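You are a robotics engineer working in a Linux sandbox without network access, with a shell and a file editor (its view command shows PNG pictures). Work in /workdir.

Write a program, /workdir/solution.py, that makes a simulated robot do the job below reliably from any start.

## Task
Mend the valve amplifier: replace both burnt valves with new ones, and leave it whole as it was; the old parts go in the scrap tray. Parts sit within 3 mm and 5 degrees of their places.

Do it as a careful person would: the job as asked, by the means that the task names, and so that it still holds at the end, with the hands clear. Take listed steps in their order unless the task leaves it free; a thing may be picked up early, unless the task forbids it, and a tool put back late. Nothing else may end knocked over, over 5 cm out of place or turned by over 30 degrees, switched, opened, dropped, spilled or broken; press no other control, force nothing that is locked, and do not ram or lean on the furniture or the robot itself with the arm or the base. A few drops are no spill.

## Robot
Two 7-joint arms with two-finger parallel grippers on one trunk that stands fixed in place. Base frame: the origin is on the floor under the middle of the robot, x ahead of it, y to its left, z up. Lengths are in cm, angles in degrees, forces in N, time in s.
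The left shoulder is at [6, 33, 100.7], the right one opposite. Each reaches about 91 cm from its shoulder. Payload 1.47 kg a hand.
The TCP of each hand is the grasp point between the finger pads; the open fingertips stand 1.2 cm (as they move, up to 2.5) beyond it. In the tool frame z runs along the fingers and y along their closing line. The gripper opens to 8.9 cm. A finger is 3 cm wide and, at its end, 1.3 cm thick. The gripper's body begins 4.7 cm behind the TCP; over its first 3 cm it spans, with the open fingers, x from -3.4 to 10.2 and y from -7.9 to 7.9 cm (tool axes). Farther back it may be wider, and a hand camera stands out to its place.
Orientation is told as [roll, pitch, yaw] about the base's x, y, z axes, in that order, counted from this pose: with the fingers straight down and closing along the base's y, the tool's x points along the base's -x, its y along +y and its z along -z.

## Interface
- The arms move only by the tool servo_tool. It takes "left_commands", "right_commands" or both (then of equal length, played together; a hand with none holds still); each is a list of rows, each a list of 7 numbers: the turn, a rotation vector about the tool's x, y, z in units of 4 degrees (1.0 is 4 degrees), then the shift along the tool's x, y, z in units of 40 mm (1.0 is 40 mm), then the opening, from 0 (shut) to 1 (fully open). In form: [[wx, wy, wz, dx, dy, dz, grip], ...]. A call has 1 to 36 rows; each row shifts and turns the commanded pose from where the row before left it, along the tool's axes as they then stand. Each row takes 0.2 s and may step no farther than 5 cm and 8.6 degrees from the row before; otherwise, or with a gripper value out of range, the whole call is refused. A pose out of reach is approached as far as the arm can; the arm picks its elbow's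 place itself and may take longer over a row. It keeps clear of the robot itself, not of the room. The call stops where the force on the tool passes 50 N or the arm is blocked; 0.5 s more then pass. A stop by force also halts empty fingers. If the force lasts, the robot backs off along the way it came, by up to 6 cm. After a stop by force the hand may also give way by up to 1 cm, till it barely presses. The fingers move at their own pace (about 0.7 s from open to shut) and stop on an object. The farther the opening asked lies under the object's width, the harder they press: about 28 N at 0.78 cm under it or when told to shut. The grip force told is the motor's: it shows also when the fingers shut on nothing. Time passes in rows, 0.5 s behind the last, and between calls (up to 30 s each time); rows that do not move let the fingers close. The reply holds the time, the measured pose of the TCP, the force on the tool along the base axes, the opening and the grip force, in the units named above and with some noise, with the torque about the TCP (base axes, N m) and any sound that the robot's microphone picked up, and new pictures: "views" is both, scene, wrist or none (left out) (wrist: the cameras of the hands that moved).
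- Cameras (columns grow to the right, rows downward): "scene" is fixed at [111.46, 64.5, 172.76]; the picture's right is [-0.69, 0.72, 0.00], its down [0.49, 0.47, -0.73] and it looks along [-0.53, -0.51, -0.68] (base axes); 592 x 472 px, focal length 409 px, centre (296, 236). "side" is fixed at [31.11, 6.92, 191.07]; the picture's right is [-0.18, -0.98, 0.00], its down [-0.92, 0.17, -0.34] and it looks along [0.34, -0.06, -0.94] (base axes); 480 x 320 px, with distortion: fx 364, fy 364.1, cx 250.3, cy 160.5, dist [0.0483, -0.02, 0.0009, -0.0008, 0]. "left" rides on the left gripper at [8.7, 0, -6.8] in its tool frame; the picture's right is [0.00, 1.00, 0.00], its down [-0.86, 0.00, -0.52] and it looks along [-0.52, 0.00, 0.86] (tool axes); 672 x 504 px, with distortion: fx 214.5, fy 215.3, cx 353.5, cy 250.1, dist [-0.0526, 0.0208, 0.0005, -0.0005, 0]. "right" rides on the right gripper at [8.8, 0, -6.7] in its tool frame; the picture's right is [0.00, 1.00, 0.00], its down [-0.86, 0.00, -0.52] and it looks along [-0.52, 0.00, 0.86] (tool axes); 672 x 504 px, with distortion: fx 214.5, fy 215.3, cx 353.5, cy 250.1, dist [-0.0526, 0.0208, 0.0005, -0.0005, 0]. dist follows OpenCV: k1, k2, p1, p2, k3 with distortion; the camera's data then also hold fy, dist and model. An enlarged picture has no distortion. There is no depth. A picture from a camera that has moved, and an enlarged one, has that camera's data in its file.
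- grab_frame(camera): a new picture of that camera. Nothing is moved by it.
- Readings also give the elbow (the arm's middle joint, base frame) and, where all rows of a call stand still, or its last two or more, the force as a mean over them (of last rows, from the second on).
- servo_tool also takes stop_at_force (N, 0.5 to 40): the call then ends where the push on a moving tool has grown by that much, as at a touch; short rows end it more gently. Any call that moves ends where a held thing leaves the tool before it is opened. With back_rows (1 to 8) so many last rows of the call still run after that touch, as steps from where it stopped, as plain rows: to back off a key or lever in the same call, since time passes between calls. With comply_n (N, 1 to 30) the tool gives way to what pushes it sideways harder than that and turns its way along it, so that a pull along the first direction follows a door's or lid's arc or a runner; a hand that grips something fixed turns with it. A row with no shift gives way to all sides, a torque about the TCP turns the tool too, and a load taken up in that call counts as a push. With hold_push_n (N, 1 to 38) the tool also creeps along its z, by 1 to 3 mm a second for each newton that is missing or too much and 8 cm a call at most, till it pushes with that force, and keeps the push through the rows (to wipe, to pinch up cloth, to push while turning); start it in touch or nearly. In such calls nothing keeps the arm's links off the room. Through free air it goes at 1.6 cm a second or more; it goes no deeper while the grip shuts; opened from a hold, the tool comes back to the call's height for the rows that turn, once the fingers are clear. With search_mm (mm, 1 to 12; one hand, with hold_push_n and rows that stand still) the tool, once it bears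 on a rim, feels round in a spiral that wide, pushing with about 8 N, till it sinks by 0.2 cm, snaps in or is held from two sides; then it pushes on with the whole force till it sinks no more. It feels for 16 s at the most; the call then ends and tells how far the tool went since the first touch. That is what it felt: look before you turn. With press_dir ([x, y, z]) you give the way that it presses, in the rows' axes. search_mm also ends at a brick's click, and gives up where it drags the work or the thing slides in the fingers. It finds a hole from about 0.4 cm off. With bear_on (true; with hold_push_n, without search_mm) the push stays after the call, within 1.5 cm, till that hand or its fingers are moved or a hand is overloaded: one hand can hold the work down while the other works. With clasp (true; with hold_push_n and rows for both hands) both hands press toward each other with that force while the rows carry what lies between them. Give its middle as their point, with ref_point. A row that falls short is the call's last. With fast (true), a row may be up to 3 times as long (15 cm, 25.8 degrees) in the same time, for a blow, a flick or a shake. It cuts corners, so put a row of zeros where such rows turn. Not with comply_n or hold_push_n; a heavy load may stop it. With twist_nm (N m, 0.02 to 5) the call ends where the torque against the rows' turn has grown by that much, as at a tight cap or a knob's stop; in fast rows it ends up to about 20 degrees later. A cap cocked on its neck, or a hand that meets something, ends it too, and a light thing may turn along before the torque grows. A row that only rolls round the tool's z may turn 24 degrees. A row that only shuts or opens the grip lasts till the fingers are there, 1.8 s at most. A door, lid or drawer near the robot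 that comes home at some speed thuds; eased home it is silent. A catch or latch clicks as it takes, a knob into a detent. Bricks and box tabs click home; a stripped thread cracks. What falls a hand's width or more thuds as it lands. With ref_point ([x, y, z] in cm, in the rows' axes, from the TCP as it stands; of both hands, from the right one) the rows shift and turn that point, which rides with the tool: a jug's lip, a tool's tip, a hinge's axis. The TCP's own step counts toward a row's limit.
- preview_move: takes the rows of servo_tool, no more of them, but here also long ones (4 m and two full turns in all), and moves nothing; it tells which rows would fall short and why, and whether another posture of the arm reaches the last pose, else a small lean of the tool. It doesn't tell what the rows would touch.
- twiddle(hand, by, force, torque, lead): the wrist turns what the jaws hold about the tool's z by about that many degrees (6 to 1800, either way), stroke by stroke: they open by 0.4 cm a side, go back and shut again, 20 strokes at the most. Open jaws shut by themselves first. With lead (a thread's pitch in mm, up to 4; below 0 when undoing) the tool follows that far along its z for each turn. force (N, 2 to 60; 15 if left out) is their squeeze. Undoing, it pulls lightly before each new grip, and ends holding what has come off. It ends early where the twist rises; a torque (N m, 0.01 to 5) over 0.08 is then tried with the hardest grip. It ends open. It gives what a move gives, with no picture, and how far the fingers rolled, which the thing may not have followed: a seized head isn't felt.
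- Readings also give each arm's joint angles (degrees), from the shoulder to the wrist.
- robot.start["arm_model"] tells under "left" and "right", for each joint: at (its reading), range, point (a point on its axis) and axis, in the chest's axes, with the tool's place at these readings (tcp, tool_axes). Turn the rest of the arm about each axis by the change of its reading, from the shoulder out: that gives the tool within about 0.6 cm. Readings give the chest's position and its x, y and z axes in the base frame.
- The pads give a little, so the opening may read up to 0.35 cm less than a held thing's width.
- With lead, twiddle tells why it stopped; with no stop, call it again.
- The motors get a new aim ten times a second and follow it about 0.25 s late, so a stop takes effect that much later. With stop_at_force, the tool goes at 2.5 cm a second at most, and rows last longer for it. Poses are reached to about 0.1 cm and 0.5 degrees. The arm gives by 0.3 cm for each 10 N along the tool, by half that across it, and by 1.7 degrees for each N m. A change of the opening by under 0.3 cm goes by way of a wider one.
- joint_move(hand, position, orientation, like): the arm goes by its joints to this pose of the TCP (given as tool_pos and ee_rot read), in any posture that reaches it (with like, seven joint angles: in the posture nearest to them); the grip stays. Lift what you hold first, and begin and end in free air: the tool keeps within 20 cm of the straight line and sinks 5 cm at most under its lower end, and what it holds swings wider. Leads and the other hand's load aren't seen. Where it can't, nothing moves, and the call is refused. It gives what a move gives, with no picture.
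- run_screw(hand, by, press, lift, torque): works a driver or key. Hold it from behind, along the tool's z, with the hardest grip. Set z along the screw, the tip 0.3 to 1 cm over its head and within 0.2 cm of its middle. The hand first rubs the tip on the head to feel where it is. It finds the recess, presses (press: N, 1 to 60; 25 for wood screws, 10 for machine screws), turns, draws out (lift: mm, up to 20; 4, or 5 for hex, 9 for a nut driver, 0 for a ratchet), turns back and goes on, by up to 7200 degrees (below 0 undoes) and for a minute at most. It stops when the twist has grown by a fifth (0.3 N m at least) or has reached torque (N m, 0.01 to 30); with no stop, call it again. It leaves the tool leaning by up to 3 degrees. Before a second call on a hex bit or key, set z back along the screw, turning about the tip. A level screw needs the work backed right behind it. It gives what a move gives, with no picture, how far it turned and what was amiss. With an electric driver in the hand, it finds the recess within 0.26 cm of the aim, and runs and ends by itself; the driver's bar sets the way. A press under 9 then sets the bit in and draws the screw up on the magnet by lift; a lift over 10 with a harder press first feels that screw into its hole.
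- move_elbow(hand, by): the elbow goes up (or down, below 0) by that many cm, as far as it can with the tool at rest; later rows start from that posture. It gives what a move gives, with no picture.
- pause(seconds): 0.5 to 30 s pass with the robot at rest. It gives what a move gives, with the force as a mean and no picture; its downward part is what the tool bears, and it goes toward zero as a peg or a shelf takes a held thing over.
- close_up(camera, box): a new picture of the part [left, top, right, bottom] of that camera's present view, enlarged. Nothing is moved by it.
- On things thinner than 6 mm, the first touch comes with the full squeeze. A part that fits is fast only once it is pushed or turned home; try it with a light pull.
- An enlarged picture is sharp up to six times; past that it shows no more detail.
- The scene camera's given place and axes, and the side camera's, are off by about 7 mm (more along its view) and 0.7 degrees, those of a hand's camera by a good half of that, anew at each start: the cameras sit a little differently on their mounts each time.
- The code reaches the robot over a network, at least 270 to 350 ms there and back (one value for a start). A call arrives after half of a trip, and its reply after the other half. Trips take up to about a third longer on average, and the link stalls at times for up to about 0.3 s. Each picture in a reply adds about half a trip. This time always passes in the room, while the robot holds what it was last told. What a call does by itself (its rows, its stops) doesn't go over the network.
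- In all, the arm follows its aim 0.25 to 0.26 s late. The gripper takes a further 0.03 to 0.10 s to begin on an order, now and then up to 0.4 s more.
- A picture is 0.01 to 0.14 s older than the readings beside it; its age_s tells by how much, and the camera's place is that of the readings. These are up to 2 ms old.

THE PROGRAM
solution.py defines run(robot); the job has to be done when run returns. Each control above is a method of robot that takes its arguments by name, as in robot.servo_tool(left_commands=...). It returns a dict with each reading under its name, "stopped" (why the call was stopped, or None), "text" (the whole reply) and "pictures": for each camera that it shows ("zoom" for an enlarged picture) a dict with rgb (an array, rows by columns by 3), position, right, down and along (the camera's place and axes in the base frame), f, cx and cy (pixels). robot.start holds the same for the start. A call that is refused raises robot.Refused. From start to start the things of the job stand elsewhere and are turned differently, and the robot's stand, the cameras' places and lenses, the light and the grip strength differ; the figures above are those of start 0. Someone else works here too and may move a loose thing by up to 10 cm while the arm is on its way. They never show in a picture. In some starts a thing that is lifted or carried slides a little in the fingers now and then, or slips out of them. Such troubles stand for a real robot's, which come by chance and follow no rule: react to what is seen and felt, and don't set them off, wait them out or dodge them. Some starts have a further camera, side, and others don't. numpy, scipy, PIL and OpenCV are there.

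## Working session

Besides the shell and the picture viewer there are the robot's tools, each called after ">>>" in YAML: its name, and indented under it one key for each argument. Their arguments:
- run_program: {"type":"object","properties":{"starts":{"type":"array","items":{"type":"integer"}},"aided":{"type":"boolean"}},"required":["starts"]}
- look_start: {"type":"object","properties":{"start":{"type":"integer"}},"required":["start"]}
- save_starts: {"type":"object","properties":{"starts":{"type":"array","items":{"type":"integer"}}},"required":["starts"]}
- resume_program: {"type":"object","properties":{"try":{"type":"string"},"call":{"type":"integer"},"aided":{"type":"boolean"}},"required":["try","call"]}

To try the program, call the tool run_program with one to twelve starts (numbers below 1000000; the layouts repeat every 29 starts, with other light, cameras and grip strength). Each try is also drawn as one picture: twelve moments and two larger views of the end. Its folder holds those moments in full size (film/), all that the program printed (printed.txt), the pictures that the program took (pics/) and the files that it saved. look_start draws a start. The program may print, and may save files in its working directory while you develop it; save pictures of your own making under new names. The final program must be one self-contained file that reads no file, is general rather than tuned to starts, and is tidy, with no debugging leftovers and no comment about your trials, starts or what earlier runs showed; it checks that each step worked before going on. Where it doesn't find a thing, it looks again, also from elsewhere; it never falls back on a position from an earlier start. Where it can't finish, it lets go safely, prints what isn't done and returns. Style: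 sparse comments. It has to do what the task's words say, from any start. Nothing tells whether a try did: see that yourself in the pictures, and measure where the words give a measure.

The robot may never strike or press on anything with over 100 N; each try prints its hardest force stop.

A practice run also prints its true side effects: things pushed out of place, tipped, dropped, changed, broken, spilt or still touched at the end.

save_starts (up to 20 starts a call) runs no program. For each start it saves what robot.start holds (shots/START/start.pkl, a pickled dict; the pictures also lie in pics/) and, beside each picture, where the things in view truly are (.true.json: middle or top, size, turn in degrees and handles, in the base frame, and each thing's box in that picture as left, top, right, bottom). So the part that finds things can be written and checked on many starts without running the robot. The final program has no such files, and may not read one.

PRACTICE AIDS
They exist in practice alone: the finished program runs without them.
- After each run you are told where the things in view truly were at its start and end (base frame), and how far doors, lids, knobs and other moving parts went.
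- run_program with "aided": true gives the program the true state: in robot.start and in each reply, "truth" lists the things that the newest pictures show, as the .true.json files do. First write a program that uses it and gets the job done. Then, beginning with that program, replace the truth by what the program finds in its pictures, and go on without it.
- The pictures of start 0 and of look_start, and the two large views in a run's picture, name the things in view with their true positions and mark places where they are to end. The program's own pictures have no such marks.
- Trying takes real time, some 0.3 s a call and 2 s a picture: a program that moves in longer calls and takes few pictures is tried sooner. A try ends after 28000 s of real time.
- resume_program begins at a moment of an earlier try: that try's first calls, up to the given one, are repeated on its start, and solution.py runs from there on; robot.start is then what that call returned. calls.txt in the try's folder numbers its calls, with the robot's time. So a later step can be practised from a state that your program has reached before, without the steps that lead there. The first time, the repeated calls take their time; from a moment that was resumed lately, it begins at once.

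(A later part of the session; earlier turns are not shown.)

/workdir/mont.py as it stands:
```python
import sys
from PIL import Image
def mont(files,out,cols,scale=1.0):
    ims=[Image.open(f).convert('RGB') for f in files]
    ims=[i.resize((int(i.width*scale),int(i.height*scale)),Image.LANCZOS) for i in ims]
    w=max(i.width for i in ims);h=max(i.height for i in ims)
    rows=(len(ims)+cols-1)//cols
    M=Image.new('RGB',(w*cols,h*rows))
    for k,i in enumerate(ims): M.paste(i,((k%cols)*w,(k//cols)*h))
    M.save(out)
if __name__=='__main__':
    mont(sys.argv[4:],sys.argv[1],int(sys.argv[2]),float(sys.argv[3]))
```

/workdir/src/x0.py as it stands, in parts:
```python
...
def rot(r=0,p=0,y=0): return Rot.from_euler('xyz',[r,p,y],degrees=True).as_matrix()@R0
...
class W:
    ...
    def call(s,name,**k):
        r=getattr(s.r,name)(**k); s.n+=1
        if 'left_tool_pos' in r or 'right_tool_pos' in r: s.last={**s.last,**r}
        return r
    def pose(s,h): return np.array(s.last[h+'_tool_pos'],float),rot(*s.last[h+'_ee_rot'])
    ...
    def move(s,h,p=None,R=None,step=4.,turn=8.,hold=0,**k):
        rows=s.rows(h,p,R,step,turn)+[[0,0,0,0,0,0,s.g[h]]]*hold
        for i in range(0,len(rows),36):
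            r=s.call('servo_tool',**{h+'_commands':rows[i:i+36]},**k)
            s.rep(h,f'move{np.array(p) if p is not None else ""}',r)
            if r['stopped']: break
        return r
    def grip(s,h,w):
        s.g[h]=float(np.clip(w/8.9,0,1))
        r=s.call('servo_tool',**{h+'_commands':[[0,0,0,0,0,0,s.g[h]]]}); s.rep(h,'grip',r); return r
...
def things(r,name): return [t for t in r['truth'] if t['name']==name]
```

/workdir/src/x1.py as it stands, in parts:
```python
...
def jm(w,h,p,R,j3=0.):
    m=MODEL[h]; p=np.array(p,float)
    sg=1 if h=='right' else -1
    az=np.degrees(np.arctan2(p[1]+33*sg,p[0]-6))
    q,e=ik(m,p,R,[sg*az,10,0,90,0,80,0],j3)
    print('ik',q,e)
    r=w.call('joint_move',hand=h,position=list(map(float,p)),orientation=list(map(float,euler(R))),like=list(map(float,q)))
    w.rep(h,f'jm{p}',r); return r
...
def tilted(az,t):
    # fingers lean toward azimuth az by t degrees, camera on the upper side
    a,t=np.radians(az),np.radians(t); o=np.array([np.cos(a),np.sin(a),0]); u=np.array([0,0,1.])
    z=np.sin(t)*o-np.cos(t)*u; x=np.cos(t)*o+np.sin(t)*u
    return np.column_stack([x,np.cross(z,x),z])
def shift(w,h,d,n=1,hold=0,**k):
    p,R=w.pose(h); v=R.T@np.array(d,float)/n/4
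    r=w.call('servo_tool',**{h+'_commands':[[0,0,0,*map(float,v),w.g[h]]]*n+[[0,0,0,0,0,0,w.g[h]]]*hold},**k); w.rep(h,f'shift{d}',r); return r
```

>>> resume_program:
  try: "007_start0"
  call: 91
  aided: true

```text
start 0: the program ran to its end; ended at 256 s after 72 calls; force stops 0; side effects: none; picture: runs/008_start0/film.png
truly, at the start (base frame, cm): valve cage middle [56.6, -2.0, 86.2], turned -90.0 degrees; small valve middle [56.6, 6.1, 83.0], turned -90.0 degrees; small valve middle [56.6, 1.4, 83.0], turned -90.0 degrees; power valve middle [62.2, 29.2, 79.5], turned 70.0 degrees; power valve middle [65.0, 18.0, 76.6], turned 95.0 degrees; burnt valve middle [56.6, -4.0, 83.9], turned -90.0 degrees; burnt valve middle [56.6, -9.5, 83.9], turned -90.0 degrees; scrap tray top [58.0, -26.5, 75.4], turned -90.0 degrees; valve amplifier treble knob middle [51.5, -8.2, 77.6], turned to 150.0 degrees (shut 0.0, open 300.0); valve amplifier bass knob middle [51.5, -4.1, 77.6], turned to 150.0 degrees (shut 0.0, open 300.0); valve amplifier gain knob middle [51.5, 0.1, 77.6], turned to 150.0 degrees (shut 0.0, open 300.0); valve amplifier middle [59.8, -2.0, 80.8], turned -90.0 degrees; scrap tray middle [58.0, -26.5, 76.5], turned -90.0 degrees
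truly, at the end (base frame, cm): valve cage middle [55.1, 56.6, 80.7], turned -96.0 degrees; small valve middle [56.6, 6.1, 83.0], turned -90.0 degrees; small valve middle [56.6, 1.4, 83.0], turned -90.0 degrees; power valve middle [56.6, -9.5, 83.9], turned 34.0 degrees; power valve middle [65.0, 18.0, 76.6], turned 95.0 degrees; burnt valve middle [58.1, -22.7, 79.9], turned -90.0 degrees; burnt valve middle [58.0, -27.8, 79.9], turned -90.0 degrees; scrap tray top [58.0, -26.5, 75.4], turned -90.0 degrees; valve amplifier middle [59.8, -2.0, 80.8], turned -90.0 degrees; valve amplifier bass knob middle [51.4, -4.1, 77.6], turned to 150.0 degrees (shut 0.0, open 300.0); valve amplifier gain knob middle [51.5, 0.1, 77.6], turned to 150.0 degrees (shut 0.0, open 300.0); valve amplifier treble knob middle [51.4, -8.2, 77.6], turned to 150.0 degrees (shut 0.0, open 300.0); scrap tray middle [58.0, -26.5, 76.5], turned -90.0 degrees; valve holder middle [53.4, 24.4, 76.3], turned -75.0 degrees; instrument cord middle [82.5, -2.6, 75.3]; straight instrument plug middle [74.0, 28.3, 75.6], turned 0.0 degrees
truly, parts that move: valve amplifier treble knob turns from 0 (shut) to 300 (open) degrees: 150 at the start, 150 to 150 on the way, 150 at the end; valve amplifier bass knob turns from 0 (shut) to 300 (open) degrees: 150 at the start, 150 to 150 on the way, 150 at the end; valve amplifier gain knob turns from 0 (shut) to 300 (open) degrees: 150 at the start, 150 to 150 on the way, 150 at the end; channel four fader slides from 0 (shut) to 56 (open) mm: -0 at the start, -0 to -0 on the way, -0 at the end; main fader slides from 0 (shut) to 56 (open) mm: 40 at the start, 40 to 40 on the way, 40 at the end; channel three fader slides from 0 (shut) to 56 (open) mm: 28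 at the start, 28 to 28 on the way, 28 at the end; channel two fader slides from 0 (shut) to 56 (open) mm: -0 at the start, -0 to -0 on the way, -0 at the end; channel one fader slides from 0 (shut) to 56 (open) mm: 4 at the start, 4 to 4 on the way, 4 at the end
 on the tool changed  []
   search [-0.01  0.   -0.01] [0.4, 0.2, -0.2] 2.83 stopped in row 3 (left hand): it sank and bears again, or is ['the left tool went since the first touch: [-0.37, 0.37, -1.39]', 'heard: snap']
   up [-0.02  0.03  2.56] [0.0, 0.6, 0.6] 2.83  ['heard: pop']
20 grab left
[([56.6, -9.5, 86.5], 0), ([65.0, 18.0, 76.6], 92)]
   down [-0.02 -0.02 -0.01] [-0.1, -0.1, -0.2] 2.83 stopped in row 15 (left hand): the force on the tool changed ['heard: snap']
ik [ -29.79   18.19    0.     87.83   13.13   81.79 -122.55] 0.0047265511046714614
28 grab left
29 zoom left [292, 206, 416, 298] 5.38 times; it has an f, cx and cy of its own
grip off [-0.01 -0.01 -0.04]
34 grab left
[([55.1, 56.6, 80.7], 0, -96.0)] [ 55.03  55.13 101.92]
35 zoom left [188, 97, 518, 344] 1.97 times; it has an f, cx and cy of its own
ik [ 30.1   21.19   0.    81.82  13.8   69.89 -63.85] 0.0036174092997577566
off (0, 0) [-0.08 -0.03  2.1 ] [-0.1, 15.2, 90.0] [-0.6, 0.6, 1.2] [-0.01, 0.02, 0.0] 0.01  []
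   down [ 0.01 -0.04 -0.46] [-0.1, 15.2, 90.0] [-0.2, 1.2, 0.5] [-0.01, -0.01, 0.0] 0.01  []
40 grab scene
[([55.1, 56.6, 80.7], 0, -96.0)]
off (0.15, 0) [ 0.07 -0.09  2.02] [0.0, 15.1, 90.1] [-0.2, -0.2, 0.9] [-0.03, -0.01, -0.01] 0.01  []
   down [ 0.11  0.02 -0.62] [0.0, 15.1, 90.1] [0.4, 0.5, -0.2] [0.0, -0.05, -0.02] 0.01  []
45 grab scene
[([55.1, 56.6, 80.7], 0, -96.0)]
off (0, -0.2) [ 0.01 -0.17  2.06] [0.1, 15.1, 90.2] [0.5, -0.4, 0.8] [-0.01, 0.0, 0.04] 0.01  []
   down [ 0.01 -0.13 -0.5 ] [0.1, 15.1, 90.2] [-0.6, 0.4, -0.1] [-0.01, 0.01, -0.02] 0.01  []
50 grab scene
[([55.1, 56.6, 80.7], 0, -96.0)]
off (0.3, 0) [ 0.39 -0.05  2.01] [-0.2, 14.7, 89.6] [-0.4, -0.3, 0.5] [-0.02, -0.05, 0.03] 0.01  []
   down [ 0.3  -0.09 -0.57] [-0.1, 14.7, 89.6] [0.9, -0.3, 0.4] [-0.03, 0.0, 0.0] 0.01  []
55 grab scene
[([55.1, 56.6, 80.7], 0, -96.0)]
56 zoom scene [277, 275, 303, 296] 16.00 times; it has an f, cx and cy of its own
off (0, 0.35) [0.01 0.26 2.1 ] [0.3, 15.0, 90.1] [1.3, -0.1, 0.3] [-0.01, -0.03, 0.0] 0.01  []
   down [-0.08  0.23 -0.51] [0.3, 15.0, 90.2] [-1.1, -0.1, -0.2] [-0.02, -0.04, 0.01] 0.01  []
61 grab scene
[([55.1, 56.6, 80.7], 0, -96.0)]
off (0, 0) [0.03 0.01 2.02] [-0.3, 15.1, 89.7] [0.5, 0.6, -0.3] [0.0, 0.0, 0.02] 0.01  []
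   down [-0.05  0.04 -0.47] [-0.3, 15.0, 89.7] [0.0, 0.8, -0.4] [-0.01, 0.01, -0.02] 0.01  []
66 grab scene
[([55.1, 56.6, 80.7], 0, -96.0)]
71 grab left
72 zoom left [254, 139, 457, 291] 3.24 times; it has an f, cx and cy of its own
```

```bash
cd /workdir; d=$(ls -d runs/* | tail -1); python3 mont.py v/m1.png 2 1 $(ls $d/pics/*zoom.png); head -22 $d/printed.txt | cut -c1-300
```

```text
off (0.15, 0) [0.22 0.09 2.11] [0.2, 0.2, 0.3] 2.83  []
   down [0.25 0.13 1.37] [0.7, -0.1, 0.7] 2.83 stopped in row 8 (left hand): the force on the tool changed  []
   search [-0.02  0.   -0.01] [0.2, 0.2, 0.9] 2.83 stopped in row 3 (left hand): it sank and bears again, or is ['the left tool went since the first touch: [-0.32, -0.07, -1.38]', 'heard: snap']
   up [-0.06  0.    2.57] [-0.4, 0.5, -0.1] 2.83  ['heard: pop']
off (0, -0.2) [-0.05 -0.3   2.05] [-0.9, 0.2, 0.0] 2.83  []
   down [ 0.06 -0.17  0.29] [0.1, 2.6, -0.3] 2.83  []
   up [ 0.02 -0.24  3.  ] [-0.5, -0.9, 0.1] 2.83  []
off (-0.2, 0.2) [-0.24  0.21  1.97] [-0.2, -0.2, 0.0] 2.83  []
   down [-0.08  0.04  0.65] [2.3, -2.3, -0.5] 2.83 stopped in row 8 (left hand): the force on the tool changed  []
   search [-0.03  0.01 -0.02] [-0.3, 0.0, 0.3] 2.83 stopped in row 3 (left hand): it sank and bears again, or is ['the left tool went since the first touch: [0.05, -0.04, -0.08]', 'heard: snap']
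   up [0.02 0.01 2.56] [-0.2, 0.2, 0.5] 2.83  ['heard: pop']
off (0.3, -0.25) [ 0.44 -0.27  2.11] [1.0, -0.3, -0.2] 2.83  []
   down [ 0.36 -0.37  1.37] [-0.1, 0.3, 0.5] 2.83 stopped in row 7 (left hand): the force on the tool changed  []
   search [-0.01  0.   -0.01] [0.4, 0.2, -0.2] 2.83 stopped in row 3 (left hand): it sank and bears again, or is ['the left tool went since the first touch: [-0.37, 0.37, -1.39]', 'heard: snap']
   up [-0.02  0.03  2.56] [0.0, 0.6, 0.6] 2.83  ['heard: pop']
20 grab left
[([56.6, -9.5, 86.5], 0), ([65.0, 18.0, 76.6], 92)]
   down [-0.02 -0.02 -0.01] [-0.1, -0.1, -0.2] 2.83 stopped in row 15 (left hand): the force on the tool changed ['heard: snap']
ik [ -29.79   18.19    0.     87.83   13.13   81.79 -122.55] 0.0047265511046714614
28 grab left
29 zoom left [292, 206, 416, 298] 5.38 times; it has an f, cx and cy of its own
grip off [-0.01 -0.01 -0.04]
```

View /workdir/v/m1.png

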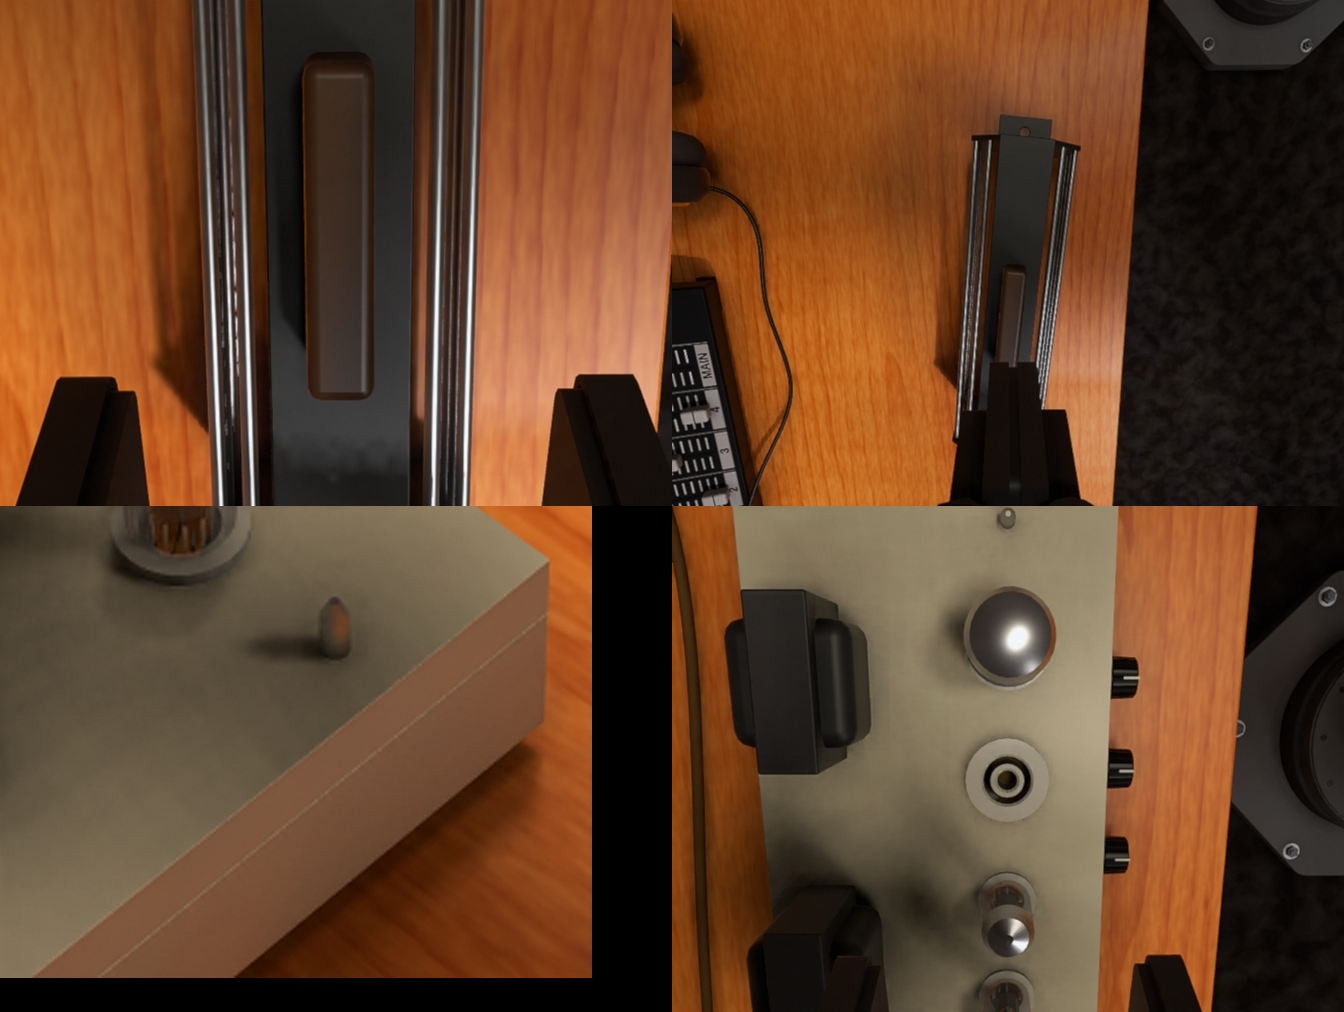

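```bash
cd /workdir; cat > src/e1.py <<'E'
def run(robot):
    w=W(robot); h='left'
    w.rep=lambda *a: None
    def cage():
        r=w.call('grab_frame',camera='left'); return things(r,'valve cage')[0]
    jm(w,h,[55.1,55.0,100],tilted(-90,15))
    for t,z,step in [(15,87.5,2),(15,87.5,2),(15,87.3,2),(0,87.1,2),(0,87.1,2),(0,86.9,2),(15,87.5,3),(0,87.1,3)]:
        w.grip(h,4)
        c=cage(); x,y,_=c['centre']; R=tilted(c['yaw'],t)
        w.move(h,[x,y,92],R,step=3); w.move(h,[x,y,z],R,step=2); w.grip(h,0); p0=w.pose(h)[0]
        print('tilt',t,'z',p0[2],'F',w.last['left_contact_force'],w.last['left_grip_width'],end=' | ')
        r=w.move(h,[x,y,z+14],R,step=step)
        if not r['stopped']:
            w.call('pause',seconds=10); c=cage(); print('rel',np.array(c['centre'])-w.pose(h)[0]-([x,y,80.7]-p0),c['tilt'],w.last['left_grip_width'])
            w.move(h,[x,y,z+1],R,step=3); shift(w,h,[0,0,-2],8,stop_at_force=4); w.grip(h,4)
        else: print('lost',w.pose(h)[0],r['text'].split('\n')[-3:])
        w.move(h,[x,y,100],R,step=4)
E
cat src/x0.py src/x1.py src/e1.py > solution.py
```

```text
(no output)
```

>>> resume_program:
  try: "006_start0"
  call: 14
  aided: true

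```text
start 0: the program ran to its end; ended at 213 s after 87 calls; force stops 0; side effects: none; picture: runs/009_start0/film.png
truly, at the start (base frame, cm): valve cage middle [56.6, -2.0, 86.2], turned -90.0 degrees; small valve middle [56.6, 6.1, 83.0], turned -90.0 degrees; small valve middle [56.6, 1.4, 83.0], turned -90.0 degrees; power valve middle [62.2, 29.2, 79.5], turned 70.0 degrees; power valve middle [65.0, 18.0, 76.6], turned 95.0 degrees; burnt valve middle [56.6, -4.0, 83.9], turned -90.0 degrees; burnt valve middle [56.6, -9.5, 83.9], turned -90.0 degrees; scrap tray top [58.0, -26.5, 75.4], turned -90.0 degrees; valve amplifier treble knob middle [51.5, -8.2, 77.6], turned to 150.0 degrees (shut 0.0, open 300.0); valve amplifier bass knob middle [51.5, -4.1, 77.6], turned to 150.0 degrees (shut 0.0, open 300.0); valve amplifier gain knob middle [51.5, 0.1, 77.6], turned to 150.0 degrees (shut 0.0, open 300.0); valve amplifier middle [59.8, -2.0, 80.8], turned -90.0 degrees; scrap tray middle [58.0, -26.5, 76.5], turned -90.0 degrees
truly, at the end (base frame, cm): valve cage middle [62.0, 50.4, 80.7], turned -93.0 degrees; small valve middle [56.6, 6.1, 83.0], turned -90.0 degrees; small valve middle [56.6, 1.4, 83.0], turned -90.0 degrees; power valve middle [62.2, 29.2, 79.5], turned 70.0 degrees; power valve middle [65.0, 18.0, 76.6], turned 95.0 degrees; burnt valve middle [56.6, -4.0, 83.9], turned -90.0 degrees; burnt valve middle [56.6, -9.5, 83.9], turned -90.0 degrees; scrap tray top [58.0, -26.5, 75.4], turned -90.0 degrees; channel four fader middle [80.6, 66.0, 79.6], slid to -0.0 (shut 0.0, open 5.6); main fader middle [84.4, 62.0, 80.9], slid to 4.0 (shut 0.0, open 5.6); channel three fader middle [83.3, 70.0,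 80.5], slid to 2.8 (shut 0.0, open 5.6); channel two fader middle [80.6, 74.0, 79.6], slid to -0.0 (shut 0.0, open 5.6); headphones middle [87.5, 43.0, 79.0], turned -90.0 degrees; valve amplifier treble knob middle [51.5, -8.2, 77.6], turned to 150.0 degrees (shut 0.0, open 300.0); valve holder middle [53.4, 24.4, 76.3], turned -75.0 degrees; channel four pan knob middle [89.7, 66.0, 82.8], turned to 179.0 degrees (shut 0.0, open 300.0)
truly, parts that move: valve amplifier treble knob turns from 0 (shut) to 300 (open) degrees: 150 at the start, 150 to 150 on the way, 150 at the end; valve amplifier bass knob turns from 0 (shut) to 300 (open) degrees: 150 at the start, 150 to 150 on the way, 150 at the end; valve amplifier gain knob turns from 0 (shut) to 300 (open) degrees: 150 at the start, 150 to 150 on the way, 150 at the end; channel four fader slides from 0 (shut) to 56 (open) mm: -0 at the start, -0 to -0 on the way, -0 at the end; main fader slides from 0 (shut) to 56 (open) mm: 40 at the start, 40 to 40 on the way, 40 at the end; channel three fader slides from 0 (shut) to 56 (open) mm: 28 at the start, 28 to 28 on the way, 28 at the end; channel two fader slides from 0 (shut) to 56 (open) mm: -0 at the start, -0 to -0 on the way, -0 at the end; channel one fader slides from 0 (shut) to 56 (open) mm: 4 at the start, 4 to 4 on the way, 4 at the end
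ik [ -29.79   18.19    0.     87.83   13.13   81.79 -122.55] 0.0047265511046714614
tilt 15 z 87.37 F [0.3, -0.6, 0.6] 1.38 | rel [-0.1   0.09  0.03] 0 1.38
tilt 15 z 87.56 F [-1.7, 0.1, -0.2] 1.41 | lost [54.98 55.07 98.71] ['chest position: [-0.02, -0.03, 100.7]', 'chest axes: [[1.0, 0.0, 0.0002], [0.0, 1.0, 0.0002], [-0.0002, -0.0002, 1.0]]', 'stopped in row 7 (left hand): the held thing left the tool; the commanded pose is now the measured one']
tilt 15 z 87.32 F [0.3, -0.2, 1.3] 1.4 | lost [56.36 55.37 99.21] ['chest position: [-0.02, -0.03, 100.7]', 'chest axes: [[1.0, 0.0, 0.0002], [0.0, 1.0, 0.0002], [-0.0002, -0.0002, 1.0]]', 'stopped in row 7 (left hand): the held thing left the tool; the commanded pose is now the measured one']
tilt 0 z 86.95 F [0.4, -0.8, 0.3] 1.4 | rel [-0.11  0.02  0.06] 0 1.4
tilt 0 z 86.97 F [0.6, 0.0, 1.0] 1.41 | rel [-0.01 -0.09  0.06] 0 1.41
tilt 0 z 86.83 F [-1.5, -0.2, 0.4] 1.4 | rel [ 0.   -0.01 -0.02] 0 1.4
tilt 15 z 87.39 F [-0.8, -0.9, 0.2] 1.4 | rel [0.05 0.07 0.01] 0 1.4
tilt 0 z 87.1 F [0.2, 0.5, 0.2] 0.0 | rel [  5.71  -4.73 -13.98] 0 0.0
```

```bash
cd /workdir; cat > src/e1.py <<'E'
def run(robot):
    w=W(robot); h='left'
    w.rep=lambda *a: None
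    import builtins
    def cage():
        r=w.call('grab_frame',camera='left'); return things(r,'valve cage')[0]
    c=things(robot.start,'valve cage')[0]; X,Y,_=c['centre']
    jm(w,'right',[X-5,Y-19,108],rot(0,0,-90))
    jm(w,h,[X,Y,104],tilted(-90,15))
    for t,dz,step,off in [(15,6.8,2,(0,0)),(15,6.8,2,(0.15,0)),(15,6.8,2,(0,0.2)),(0,6.4,2,(-0.25,0)),(15,6.8,2,(0,-0.3)),(0,6.4,2,(0.3,0.3)),(15,6.8,2,(0,0))]:
        w.grip(h,4)
        c=cage(); x,y,z=c['centre']; R=tilted(c['yaw'],t); z+=dz
        w.move(h,[x,y,z+4],R,step=3); w.move(h,[x,y,z],R,step=2); w.grip(h,0); p0=w.pose(h)[0]
        print('tilt',t,c['centre'],c['tilt'],w.last['left_grip_width'],end=' | ')
        r=w.move(h,[x,y,z+12],R,step=step)
        if not r['stopped'] and w.last['left_grip_width']>1:
            c2=cage(); rel=np.array(c2['centre'])-w.pose(h)[0]; print('rel',rel-(c['centre']-p0),c2['tilt'],end=' ')
            T=np.array([X+off[0],Y+off[1],86.2])-rel; R=tilted(-90,t)
            w.move(h,T+[0,0,3],R,step=2); w.move(h,T+[0,0,2],R,step=1); e=w.pose(h)[0]-T
            r=shift(w,h,[0,0,-2.6],13,stop_at_force=7); print('off',e[:2],'end',w.pose(h)[0]-T+[*off,0],w.last['left_contact_force'],[l for l in r['text'].split('\n') if 'heard' in l]); w.grip(h,4)
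        else: print('lost',w.pose(h)[0])
        w.move(h,[X,Y,104],R,step=4)
E
sed -i "s/    print('ik',q,e)/    if e>0.1: print('ik',q,e)/" src/x1.py; cat src/x0.py src/x1.py src/e1.py > solution.py
```

```text
(no output)
```

>>> run_program:
  starts: [3,6,7,17]
  aided: true

```text
start 3: the program ran to its end; ended at 127 s after 86 calls; force stops 0; side effects: none; picture: runs/010_start3/film.png
truly, at the start (base frame, cm): valve cage middle [41.6, -7.0, 86.2], turned -90.0 degrees; small valve middle [41.6, 1.1, 83.0], turned -90.0 degrees; small valve middle [41.6, -3.6, 83.0], turned -90.0 degrees; power valve middle [48.0, 15.7, 79.5], turned 28.0 degrees; power valve middle [44.8, 25.9, 79.5], turned 161.0 degrees; burnt valve middle [41.6, -9.0, 83.9], turned -90.0 degrees; burnt valve middle [41.6, -14.5, 83.9], turned -90.0 degrees; scrap tray top [43.0, -31.5, 75.4], turned -90.0 degrees; valve holder middle [39.0, 18.0, 76.3], turned -90.0 degrees; valve amplifier treble knob middle [36.5, -13.2, 77.6], turned to 150.0 degrees (shut 0.0, open 300.0); valve amplifier middle [44.8, -7.0, 80.8], turned -90.0 degrees; valve amplifier bass knob middle [36.5, -9.1, 77.6], turned to 150.0 degrees (shut 0.0, open 300.0); scrap tray middle [43.0, -31.5, 76.5], turned -90.0 degrees; valve amplifier gain knob middle [36.5, -4.9, 77.6], turned to 150.0 degrees (shut 0.0, open 300.0); straight instrument plug middle [59.0, 23.3, 75.6], turned 0.0 degrees; instrument cord middle [67.5, -7.6, 75.3]
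truly, at the end (base frame, cm): valve cage middle [41.5, -7.1, 86.2], turned -90.0 degrees; small valve middle [41.6, 1.1, 83.0], turned -90.0 degrees; small valve middle [41.6, -3.6, 83.0], turned -90.0 degrees; power valve middle [48.0, 15.7, 79.5], turned 28.0 degrees; power valve middle [44.8, 25.9, 79.5], turned 161.0 degrees; burnt valve middle [41.6, -9.0, 83.9], turned -90.0 degrees; burnt valve middle [41.6, -14.5, 83.9], turned -90.0 degrees; scrap tray top [43.0, -31.5, 75.4], turned -90.0 degrees; valve amplifier middle [44.8, -7.0, 80.8], turned -90.0 degrees; valve amplifier gain knob middle [36.5, -4.9, 77.6], turned to 150.0 degrees (shut 0.0, open 300.0); valve amplifier bass knob middle [36.5, -9.1, 77.6], turned to 150.0 degrees (shut 0.0, open 300.0); valve amplifier treble knob middle [36.5, -13.2, 77.6], turned to 150.0 degrees (shut 0.0, open 300.0); scrap tray middle [43.0, -31.5, 76.5], turned -90.0 degrees; valve holder middle [39.0, 18.0, 76.3], turned -90.0 degrees; instrument cord middle [67.5, -7.6, 75.3]; straight instrument plug middle [59.0, 23.3, 75.6], turned 0.0 degrees
truly, parts that move: valve amplifier treble knob turns from 0 (shut) to 300 (open) degrees: 150 at the start, 150 to 150 on the way, 150 at the end; valve amplifier bass knob turns from 0 (shut) to 300 (open) degrees: 150 at the start, 150 to 150 on the way, 150 at the end; valve amplifier gain knob turns from 0 (shut) to 300 (open) degrees: 150 at the start, 150 to 150 on the way, 150 at the end
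tilt 15 [41.6, -7.0, 86.2] 0 1.41 | rel [ 0.05 -0.07  0.14] 0 off [ 0.01 -0.03] end [ 0.13 -0.06  1.3 ] [-0.2, 0.1, -1.5] []
tilt 15 [41.7, -6.8, 86.9] 3 1.39 | rel [-0.05  0.06  0.11] 3 off [ 0.02 -0.02] end [ 0.01 -0.13  0.11] [-1.1, -0.6, -1.5] []
tilt 15 [41.6, -6.9, 86.2] 0 1.41 | rel [ 0.14 -0.06  0.17] 0 off [-0.04  0.01] end [-0.07  0.12  0.25] [0.5, -4.6, -1.6] []
tilt 0 [41.6, -6.9, 86.2] 0 1.42 | rel [-0.02  0.    0.06] 0 off [0.03 0.09] end [-0.1   0.09  0.08] [2.5, -0.7, -2.4] []
tilt 15 [41.5, -6.9, 86.2] 0 1.39 | rel [-0.05 -0.06  0.05] 1 off [0.12 0.09] end [ 0.03 -0.18  0.95] [0.0, 1.6, -3.2] []
tilt 0 [41.6, -7.0, 86.2] 0 1.38 | rel [-0.02  0.01  0.02] 0 off [-0.04  0.03] end [0.29 0.37 1.31] [-0.6, 1.0, -2.2] []
tilt 15 [43.2, -6.7, 87.4] 13 1.42 | rel [-0.   -0.02  0.17] 0 off [0.11 0.07] end [ 0.08 -0.09  0.12] [-0.5, -0.2, -1.4] []

start 6: the program ran to its end; ended at 126 s after 86 calls; force stops 0; side effects: none; picture: runs/010_start6/film.png
truly, at the start (base frame, cm): valve cage middle [46.6, -7.0, 86.2], turned -90.0 degrees; small valve middle [46.6, 1.1, 83.0], turned -90.0 degrees; small valve middle [46.6, -3.6, 83.0], turned -90.0 degrees; power valve middle [49.2, 29.9, 79.5], turned -130.0 degrees; power valve middle [53.8, 10.0, 79.5], turned -162.0 degrees; burnt valve middle [46.6, -9.0, 83.9], turned -90.0 degrees; burnt valve middle [46.6, -14.5, 83.9], turned -90.0 degrees; scrap tray top [48.0, -31.5, 75.4], turned -90.0 degrees; valve holder middle [44.0, 18.0, 76.3], turned -90.0 degrees; valve amplifier gain knob middle [41.5, -4.9, 77.6], turned to 150.0 degrees (shut 0.0, open 300.0); valve amplifier middle [49.8, -7.0, 80.8], turned -90.0 degrees; straight instrument plug middle [64.0, 23.3,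 75.6], turned 0.0 degrees; valve amplifier treble knob middle [41.5, -13.2, 77.6], turned to 150.0 degrees (shut 0.0, open 300.0); valve amplifier bass knob middle [41.5, -9.1, 77.6], turned to 150.0 degrees (shut 0.0, open 300.0); scrap tray middle [48.0, -31.5, 76.5], turned -90.0 degrees
truly, at the end (base frame, cm): valve cage middle [46.6, -7.0, 86.2], turned -90.0 degrees; small valve middle [46.6, 1.1, 83.0], turned -90.0 degrees; small valve middle [46.6, -3.6, 83.0], turned -90.0 degrees; power valve middle [49.2, 29.9, 79.5], turned -130.0 degrees; power valve middle [53.8, 10.0, 79.5], turned -162.0 degrees; burnt valve middle [46.6, -9.0, 83.9], turned -90.0 degrees; burnt valve middle [46.6, -14.5, 83.9], turned -90.0 degrees; scrap tray top [48.0, -31.5, 75.4], turned -90.0 degrees; valve amplifier middle [49.8, -7.0, 80.8], turned -90.0 degrees; valve amplifier gain knob middle [41.5, -4.9, 77.6], turned to 150.0 degrees (shut 0.0, open 300.0); valve amplifier bass knob middle [41.5, -9.1, 77.6], turned to 150.0 degrees (shut 0.0, open 300.0); valve amplifier treble knob middle [41.5, -13.2, 77.6], turned to 150.0 degrees (shut 0.0, open 300.0); scrap tray middle [48.0, -31.5, 76.5], turned -90.0 degrees; valve holder middle [44.0, 18.0, 76.3], turned -90.0 degrees; instrument cord middle [72.5, -7.6, 75.3]; straight instrument plug middle [64.0, 23.3, 75.6], turned 0.0 degrees
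truly, parts that move: valve amplifier gain knob turns from 0 (shut) to 300 (open) degrees: 150 at the start, 150 to 150 on the way, 150 at the end; valve amplifier treble knob turns from 0 (shut) to 300 (open) degrees: 150 at the start, 150 to 150 on the way, 150 at the end; valve amplifier bass knob turns from 0 (shut) to 300 (open) degrees: 150 at the start, 150 to 150 on the way, 150 at the end
tilt 15 [46.6, -7.0, 86.2] 0 1.39 | rel [-0.05  0.05  0.09] 0 off [0.03 0.04] end [ 0.04 -0.03  0.09] [0.5, 0.8, -0.8] []
tilt 15 [46.7, -7.1, 86.2] 0 1.41 | rel [-0.06  0.02  0.14] 0 off [-0.05 -0.07] end [ 0.02 -0.03  0.13] [-0.1, 0.2, -2.1] []
tilt 15 [46.6, -7.0, 86.2] 0 1.42 | rel [ 0.08 -0.05  0.14] 0 off [-0.01 -0.03] end [-0.01  0.05  0.14] [-0.8, 0.2, -2.4] []
tilt 0 [46.5, -6.9, 86.2] 0 1.39 | rel [ 0.05 -0.02  0.  ] 0 off [-0.17 -0.04] end [-0.41 -0.09  1.3 ] [0.6, -0.1, -3.6] []
tilt 15 [45.0, -7.1, 87.4] 11 1.38 | rel [0.05 0.01 0.11] 0 off [ 0.   -0.05] end [-0.07 -0.24  1.29] [0.1, -0.1, -2.0] []
tilt 0 [46.6, -7.0, 86.2] 0 1.41 | rel [-0.02  0.    0.04] 0 off [0.02 0.04] end [0.22 0.34 1.35] [-0.4, 1.1, -1.0] []
tilt 15 [48.2, -6.6, 87.4] 12 1.41 | rel [-0.14 -0.12  0.04] 0 off [0.06 0.06] end [ 0.06 -0.06  0.04] [0.5, 0.3, -0.9] []

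start 7: the program ran to its end; ended at 128 s after 86 calls; force stops 0; side effects: none; picture: runs/010_start7/film.png
truly, at the start (base frame, cm): valve cage middle [41.6, -2.0, 86.2], turned -90.0 degrees; small valve middle [41.6, 6.1, 83.0], turned -90.0 degrees; small valve middle [41.6, 1.4, 83.0], turned -90.0 degrees; power valve middle [40.5, 35.5, 79.5], turned 157.0 degrees; power valve middle [43.9, 18.1, 79.5], turned 137.0 degrees; burnt valve middle [41.6, -4.0, 83.9], turned -90.0 degrees; burnt valve middle [41.6, -9.5, 83.9], turned -90.0 degrees; scrap tray top [43.0, -26.5, 75.4], turned -90.0 degrees; valve amplifier middle [44.8, -2.0, 80.8], turned -90.0 degrees; valve amplifier treble knob middle [36.5, -8.2, 77.6], turned to 150.0 degrees (shut 0.0, open 300.0); valve amplifier bass knob middle [36.5, -4.1, 77.6], turned to 150.0 degrees (shut 0.0, open 300.0); valve amplifier gain knob middle [36.5, 0.1, 77.6], turned to 150.0 degrees (shut 0.0, open 300.0); scrap tray middle [43.0, -26.5, 76.5], turned -90.0 degrees; valve holder middle [50.2, 24.1, 76.3], turned -108.0 degrees; instrument cord middle [67.5, -2.6, 75.3]; straight instrument plug middle [59.0, 28.3, 75.6], turned 0.0 degrees
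truly, at the end (base frame, cm): valve cage middle [41.6, -1.9, 86.2], turned -90.0 degrees; small valve middle [41.6, 6.1, 83.0], turned -90.0 degrees; small valve middle [41.6, 1.4, 83.0], turned -90.0 degrees; power valve middle [40.5, 35.5, 79.5], turned 157.0 degrees; power valve middle [43.9, 18.1, 79.5], turned 137.0 degrees; burnt valve middle [41.6, -4.0, 83.9], turned -90.0 degrees; burnt valve middle [41.6, -9.5, 83.9], turned -90.0 degrees; scrap tray top [43.0, -26.5, 75.4], turned -90.0 degrees; valve amplifier middle [44.8, -2.0, 80.8], turned -90.0 degrees; valve amplifier bass knob middle [36.5, -4.1, 77.6], turned to 150.0 degrees (shut 0.0, open 300.0); valve amplifier gain knob middle [36.5, 0.1, 77.6], turned to 150.0 degrees (shut 0.0, open 300.0); valve amplifier treble knob middle [36.5, -8.2, 77.6], turned to 150.0 degrees (shut 0.0, open 300.0); scrap tray middle [43.0, -26.5, 76.5], turned -90.0 degrees; instrument cord middle [67.5, -2.6, 75.3]; valve holder middle [50.2, 24.1, 76.3], turned -108.0 degrees; straight instrument plug middle [59.0, 28.3, 75.6], turned 0.0 degrees
truly, parts that move: valve amplifier treble knob turns from 0 (shut) to 300 (open) degrees: 150 at the start, 150 to 150 on the way, 150 at the end; valve amplifier bass knob turns from 0 (shut) to 300 (open) degrees: 150 at the start, 150 to 150 on the way, 150 at the end; valve amplifier gain knob turns from 0 (shut) to 300 (open) degrees: 150 at the start, 150 to 150 on the way, 150 at the end
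tilt 15 [41.6, -2.0, 86.2] 0 1.41 | rel [0.07 0.03 0.  ] 0 off [ 0.09 -0.03] end [ 0.   -0.04  0.02] [-0.7, 1.3, -2.7] []
tilt 15 [41.6, -2.1, 86.2] 0 1.4 | rel [0.03 0.05 0.04] 0 off [-0.15 -0.07] end [-0.01 -0.06  0.04] [0.4, 0.2, -2.1] []
tilt 15 [41.6, -2.1, 86.2] 0 1.41 | rel [ 0.14 -0.08  0.06] 1 off [0.09 0.09] end [0.12 0.13 1.09] [-0.4, -2.0, -0.9] []
tilt 0 [41.6, -2.1, 86.2] 0 1.41 | rel [0.05 0.12 0.  ] 0 off [0.02 0.02] end [-0.05 -0.03  0.01] [0.7, -0.2, -2.4] []
tilt 15 [41.5, -2.1, 86.2] 0 1.42 | rel [0.01 0.06 0.06] 1 off [0.03 0.07] end [ 0.16 -0.35  1.33] [0.5, 0.2, -1.9] []
tilt 0 [43.2, -2.4, 87.4] 15 2.76 | rel [  0.07  -0.32 -11.42] 15 off [-0.06  0.03] end [ 0.29  0.35 -0.54] [-0.1, 0.3, -0.3] []
tilt 15 [43.2, -2.4, 87.4] 15 1.44 | rel [-0.11  0.    0.13] 0 off [0.01 0.  ] end [0.05 0.06 0.11] [0.0, 0.4, -2.6] []

start 17: the program ran to its end; ended at 131 s after 86 calls; force stops 0; side effects: none; picture: runs/010_start17/film.png
truly, at the start (base frame, cm): valve cage middle [46.6, -2.0, 86.2], turned -90.0 degrees; small valve middle [46.6, 6.1, 83.0], turned -90.0 degrees; small valve middle [46.6, 1.4, 83.0], turned -90.0 degrees; power valve middle [38.2, 20.3, 79.5], turned -112.0 degrees; power valve middle [47.6, 36.0, 79.5], turned 160.0 degrees; burnt valve middle [46.6, -4.0, 83.9], turned -90.0 degrees; burnt valve middle [46.6, -9.5, 83.9], turned -90.0 degrees; scrap tray top [48.0, -26.5, 75.4], turned -90.0 degrees; valve amplifier treble knob middle [41.5, -8.2, 77.6], turned to 150.0 degrees (shut 0.0, open 300.0); scrap tray middle [48.0, -26.5, 76.5], turned -90.0 degrees; valve amplifier bass knob middle [41.5, -4.1, 77.6], turned to 150.0 degrees (shut 0.0, open 300.0); valve amplifier middle [49.8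, -2.0, 80.8], turned -90.0 degrees; valve amplifier gain knob middle [41.5, 0.1, 77.6], turned to 150.0 degrees (shut 0.0, open 300.0); valve holder middle [48.4, 28.3, 76.3], turned -122.0 degrees
truly, at the end (base frame, cm): valve cage middle [46.6, -2.1, 86.2], turned -90.0 degrees; small valve middle [46.6, 6.1, 83.0], turned -90.0 degrees; small valve middle [46.6, 1.4, 83.0], turned -90.0 degrees; power valve middle [38.2, 20.3, 79.5], turned -112.0 degrees; power valve middle [47.6, 36.0, 79.5], turned 160.0 degrees; burnt valve middle [46.6, -4.0, 83.9], turned -90.0 degrees; burnt valve middle [46.6, -9.5, 83.9], turned -90.0 degrees; scrap tray top [48.0, -26.5, 75.4], turned -90.0 degrees; valve amplifier middle [49.8, -2.0, 80.8], turned -90.0 degrees; valve amplifier gain knob middle [41.5, 0.1, 77.6], turned to 150.0 degrees (shut 0.0, open 300.0); valve amplifier bass knob middle [41.5, -4.1, 77.6], turned to 150.0 degrees (shut 0.0, open 300.0); valve amplifier treble knob middle [41.5, -8.2, 77.6], turned to 150.0 degrees (shut 0.0, open 300.0); scrap tray middle [48.0, -26.5, 76.5], turned -90.0 degrees; instrument cord middle [72.5, -2.6, 75.3]; valve holder middle [48.4, 28.3, 76.3], turned -122.0 degrees; straight instrument plug middle [64.0, 28.3, 75.6], turned 0.0 degrees
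truly, parts that move: valve amplifier treble knob turns from 0 (shut) to 300 (open) degrees: 150 at the start, 150 to 150 on the way, 150 at the end; valve amplifier bass knob turns from 0 (shut) to 300 (open) degrees: 150 at the start, 150 to 150 on the way, 150 at the end; valve amplifier gain knob turns from 0 (shut) to 300 (open) degrees: 150 at the start, 150 to 150 on the way, 150 at the end
tilt 15 [46.6, -2.0, 86.2] 0 1.42 | rel [0.1  0.01 0.1 ] 0 off [-0.08  0.09] end [0.04 0.02 0.09] [0.5, 0.4, -2.5] []
tilt 15 [46.5, -2.0, 86.2] 0 1.4 | rel [-0.1  -0.02  0.02] 1 off [-0.01  0.06] end [ 0.03 -0.09  0.02] [-0.2, 0.3, -1.6] []
tilt 15 [46.6, -2.1, 86.2] 0 1.42 | rel [-0.05 -0.05  0.1 ] 0 off [-0.08 -0.  ] end [0.04 0.23 1.36] [-0.2, 0.1, -2.7] []
tilt 0 [46.6, -1.9, 86.2] 0 1.4 | rel [-0.02 -0.02  0.02] 1 off [-0.07  0.01] end [-0.14  0.02  0.1 ] [2.2, -0.4, -2.1] []
tilt 15 [46.5, -2.0, 86.2] 0 1.41 | rel [0.04 0.   0.11] 1 off [-0.01  0.08] end [-0.02 -0.16  1.04] [0.2, 1.9, -3.2] []
tilt 0 [46.6, -2.1, 86.2] 0 1.4 | rel [-0.02  0.06  0.06] 0 off [-0.04  0.03] end [0.25 0.32 1.34] [0.5, -0.2, -1.5] []
tilt 15 [46.5, -2.1, 86.2] 0 1.4 | rel [-0.04  0.1   0.13] 0 off [-0.04  0.05] end [0.03 0.   0.16] [-0.4, -0.1, -2.4] []
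```

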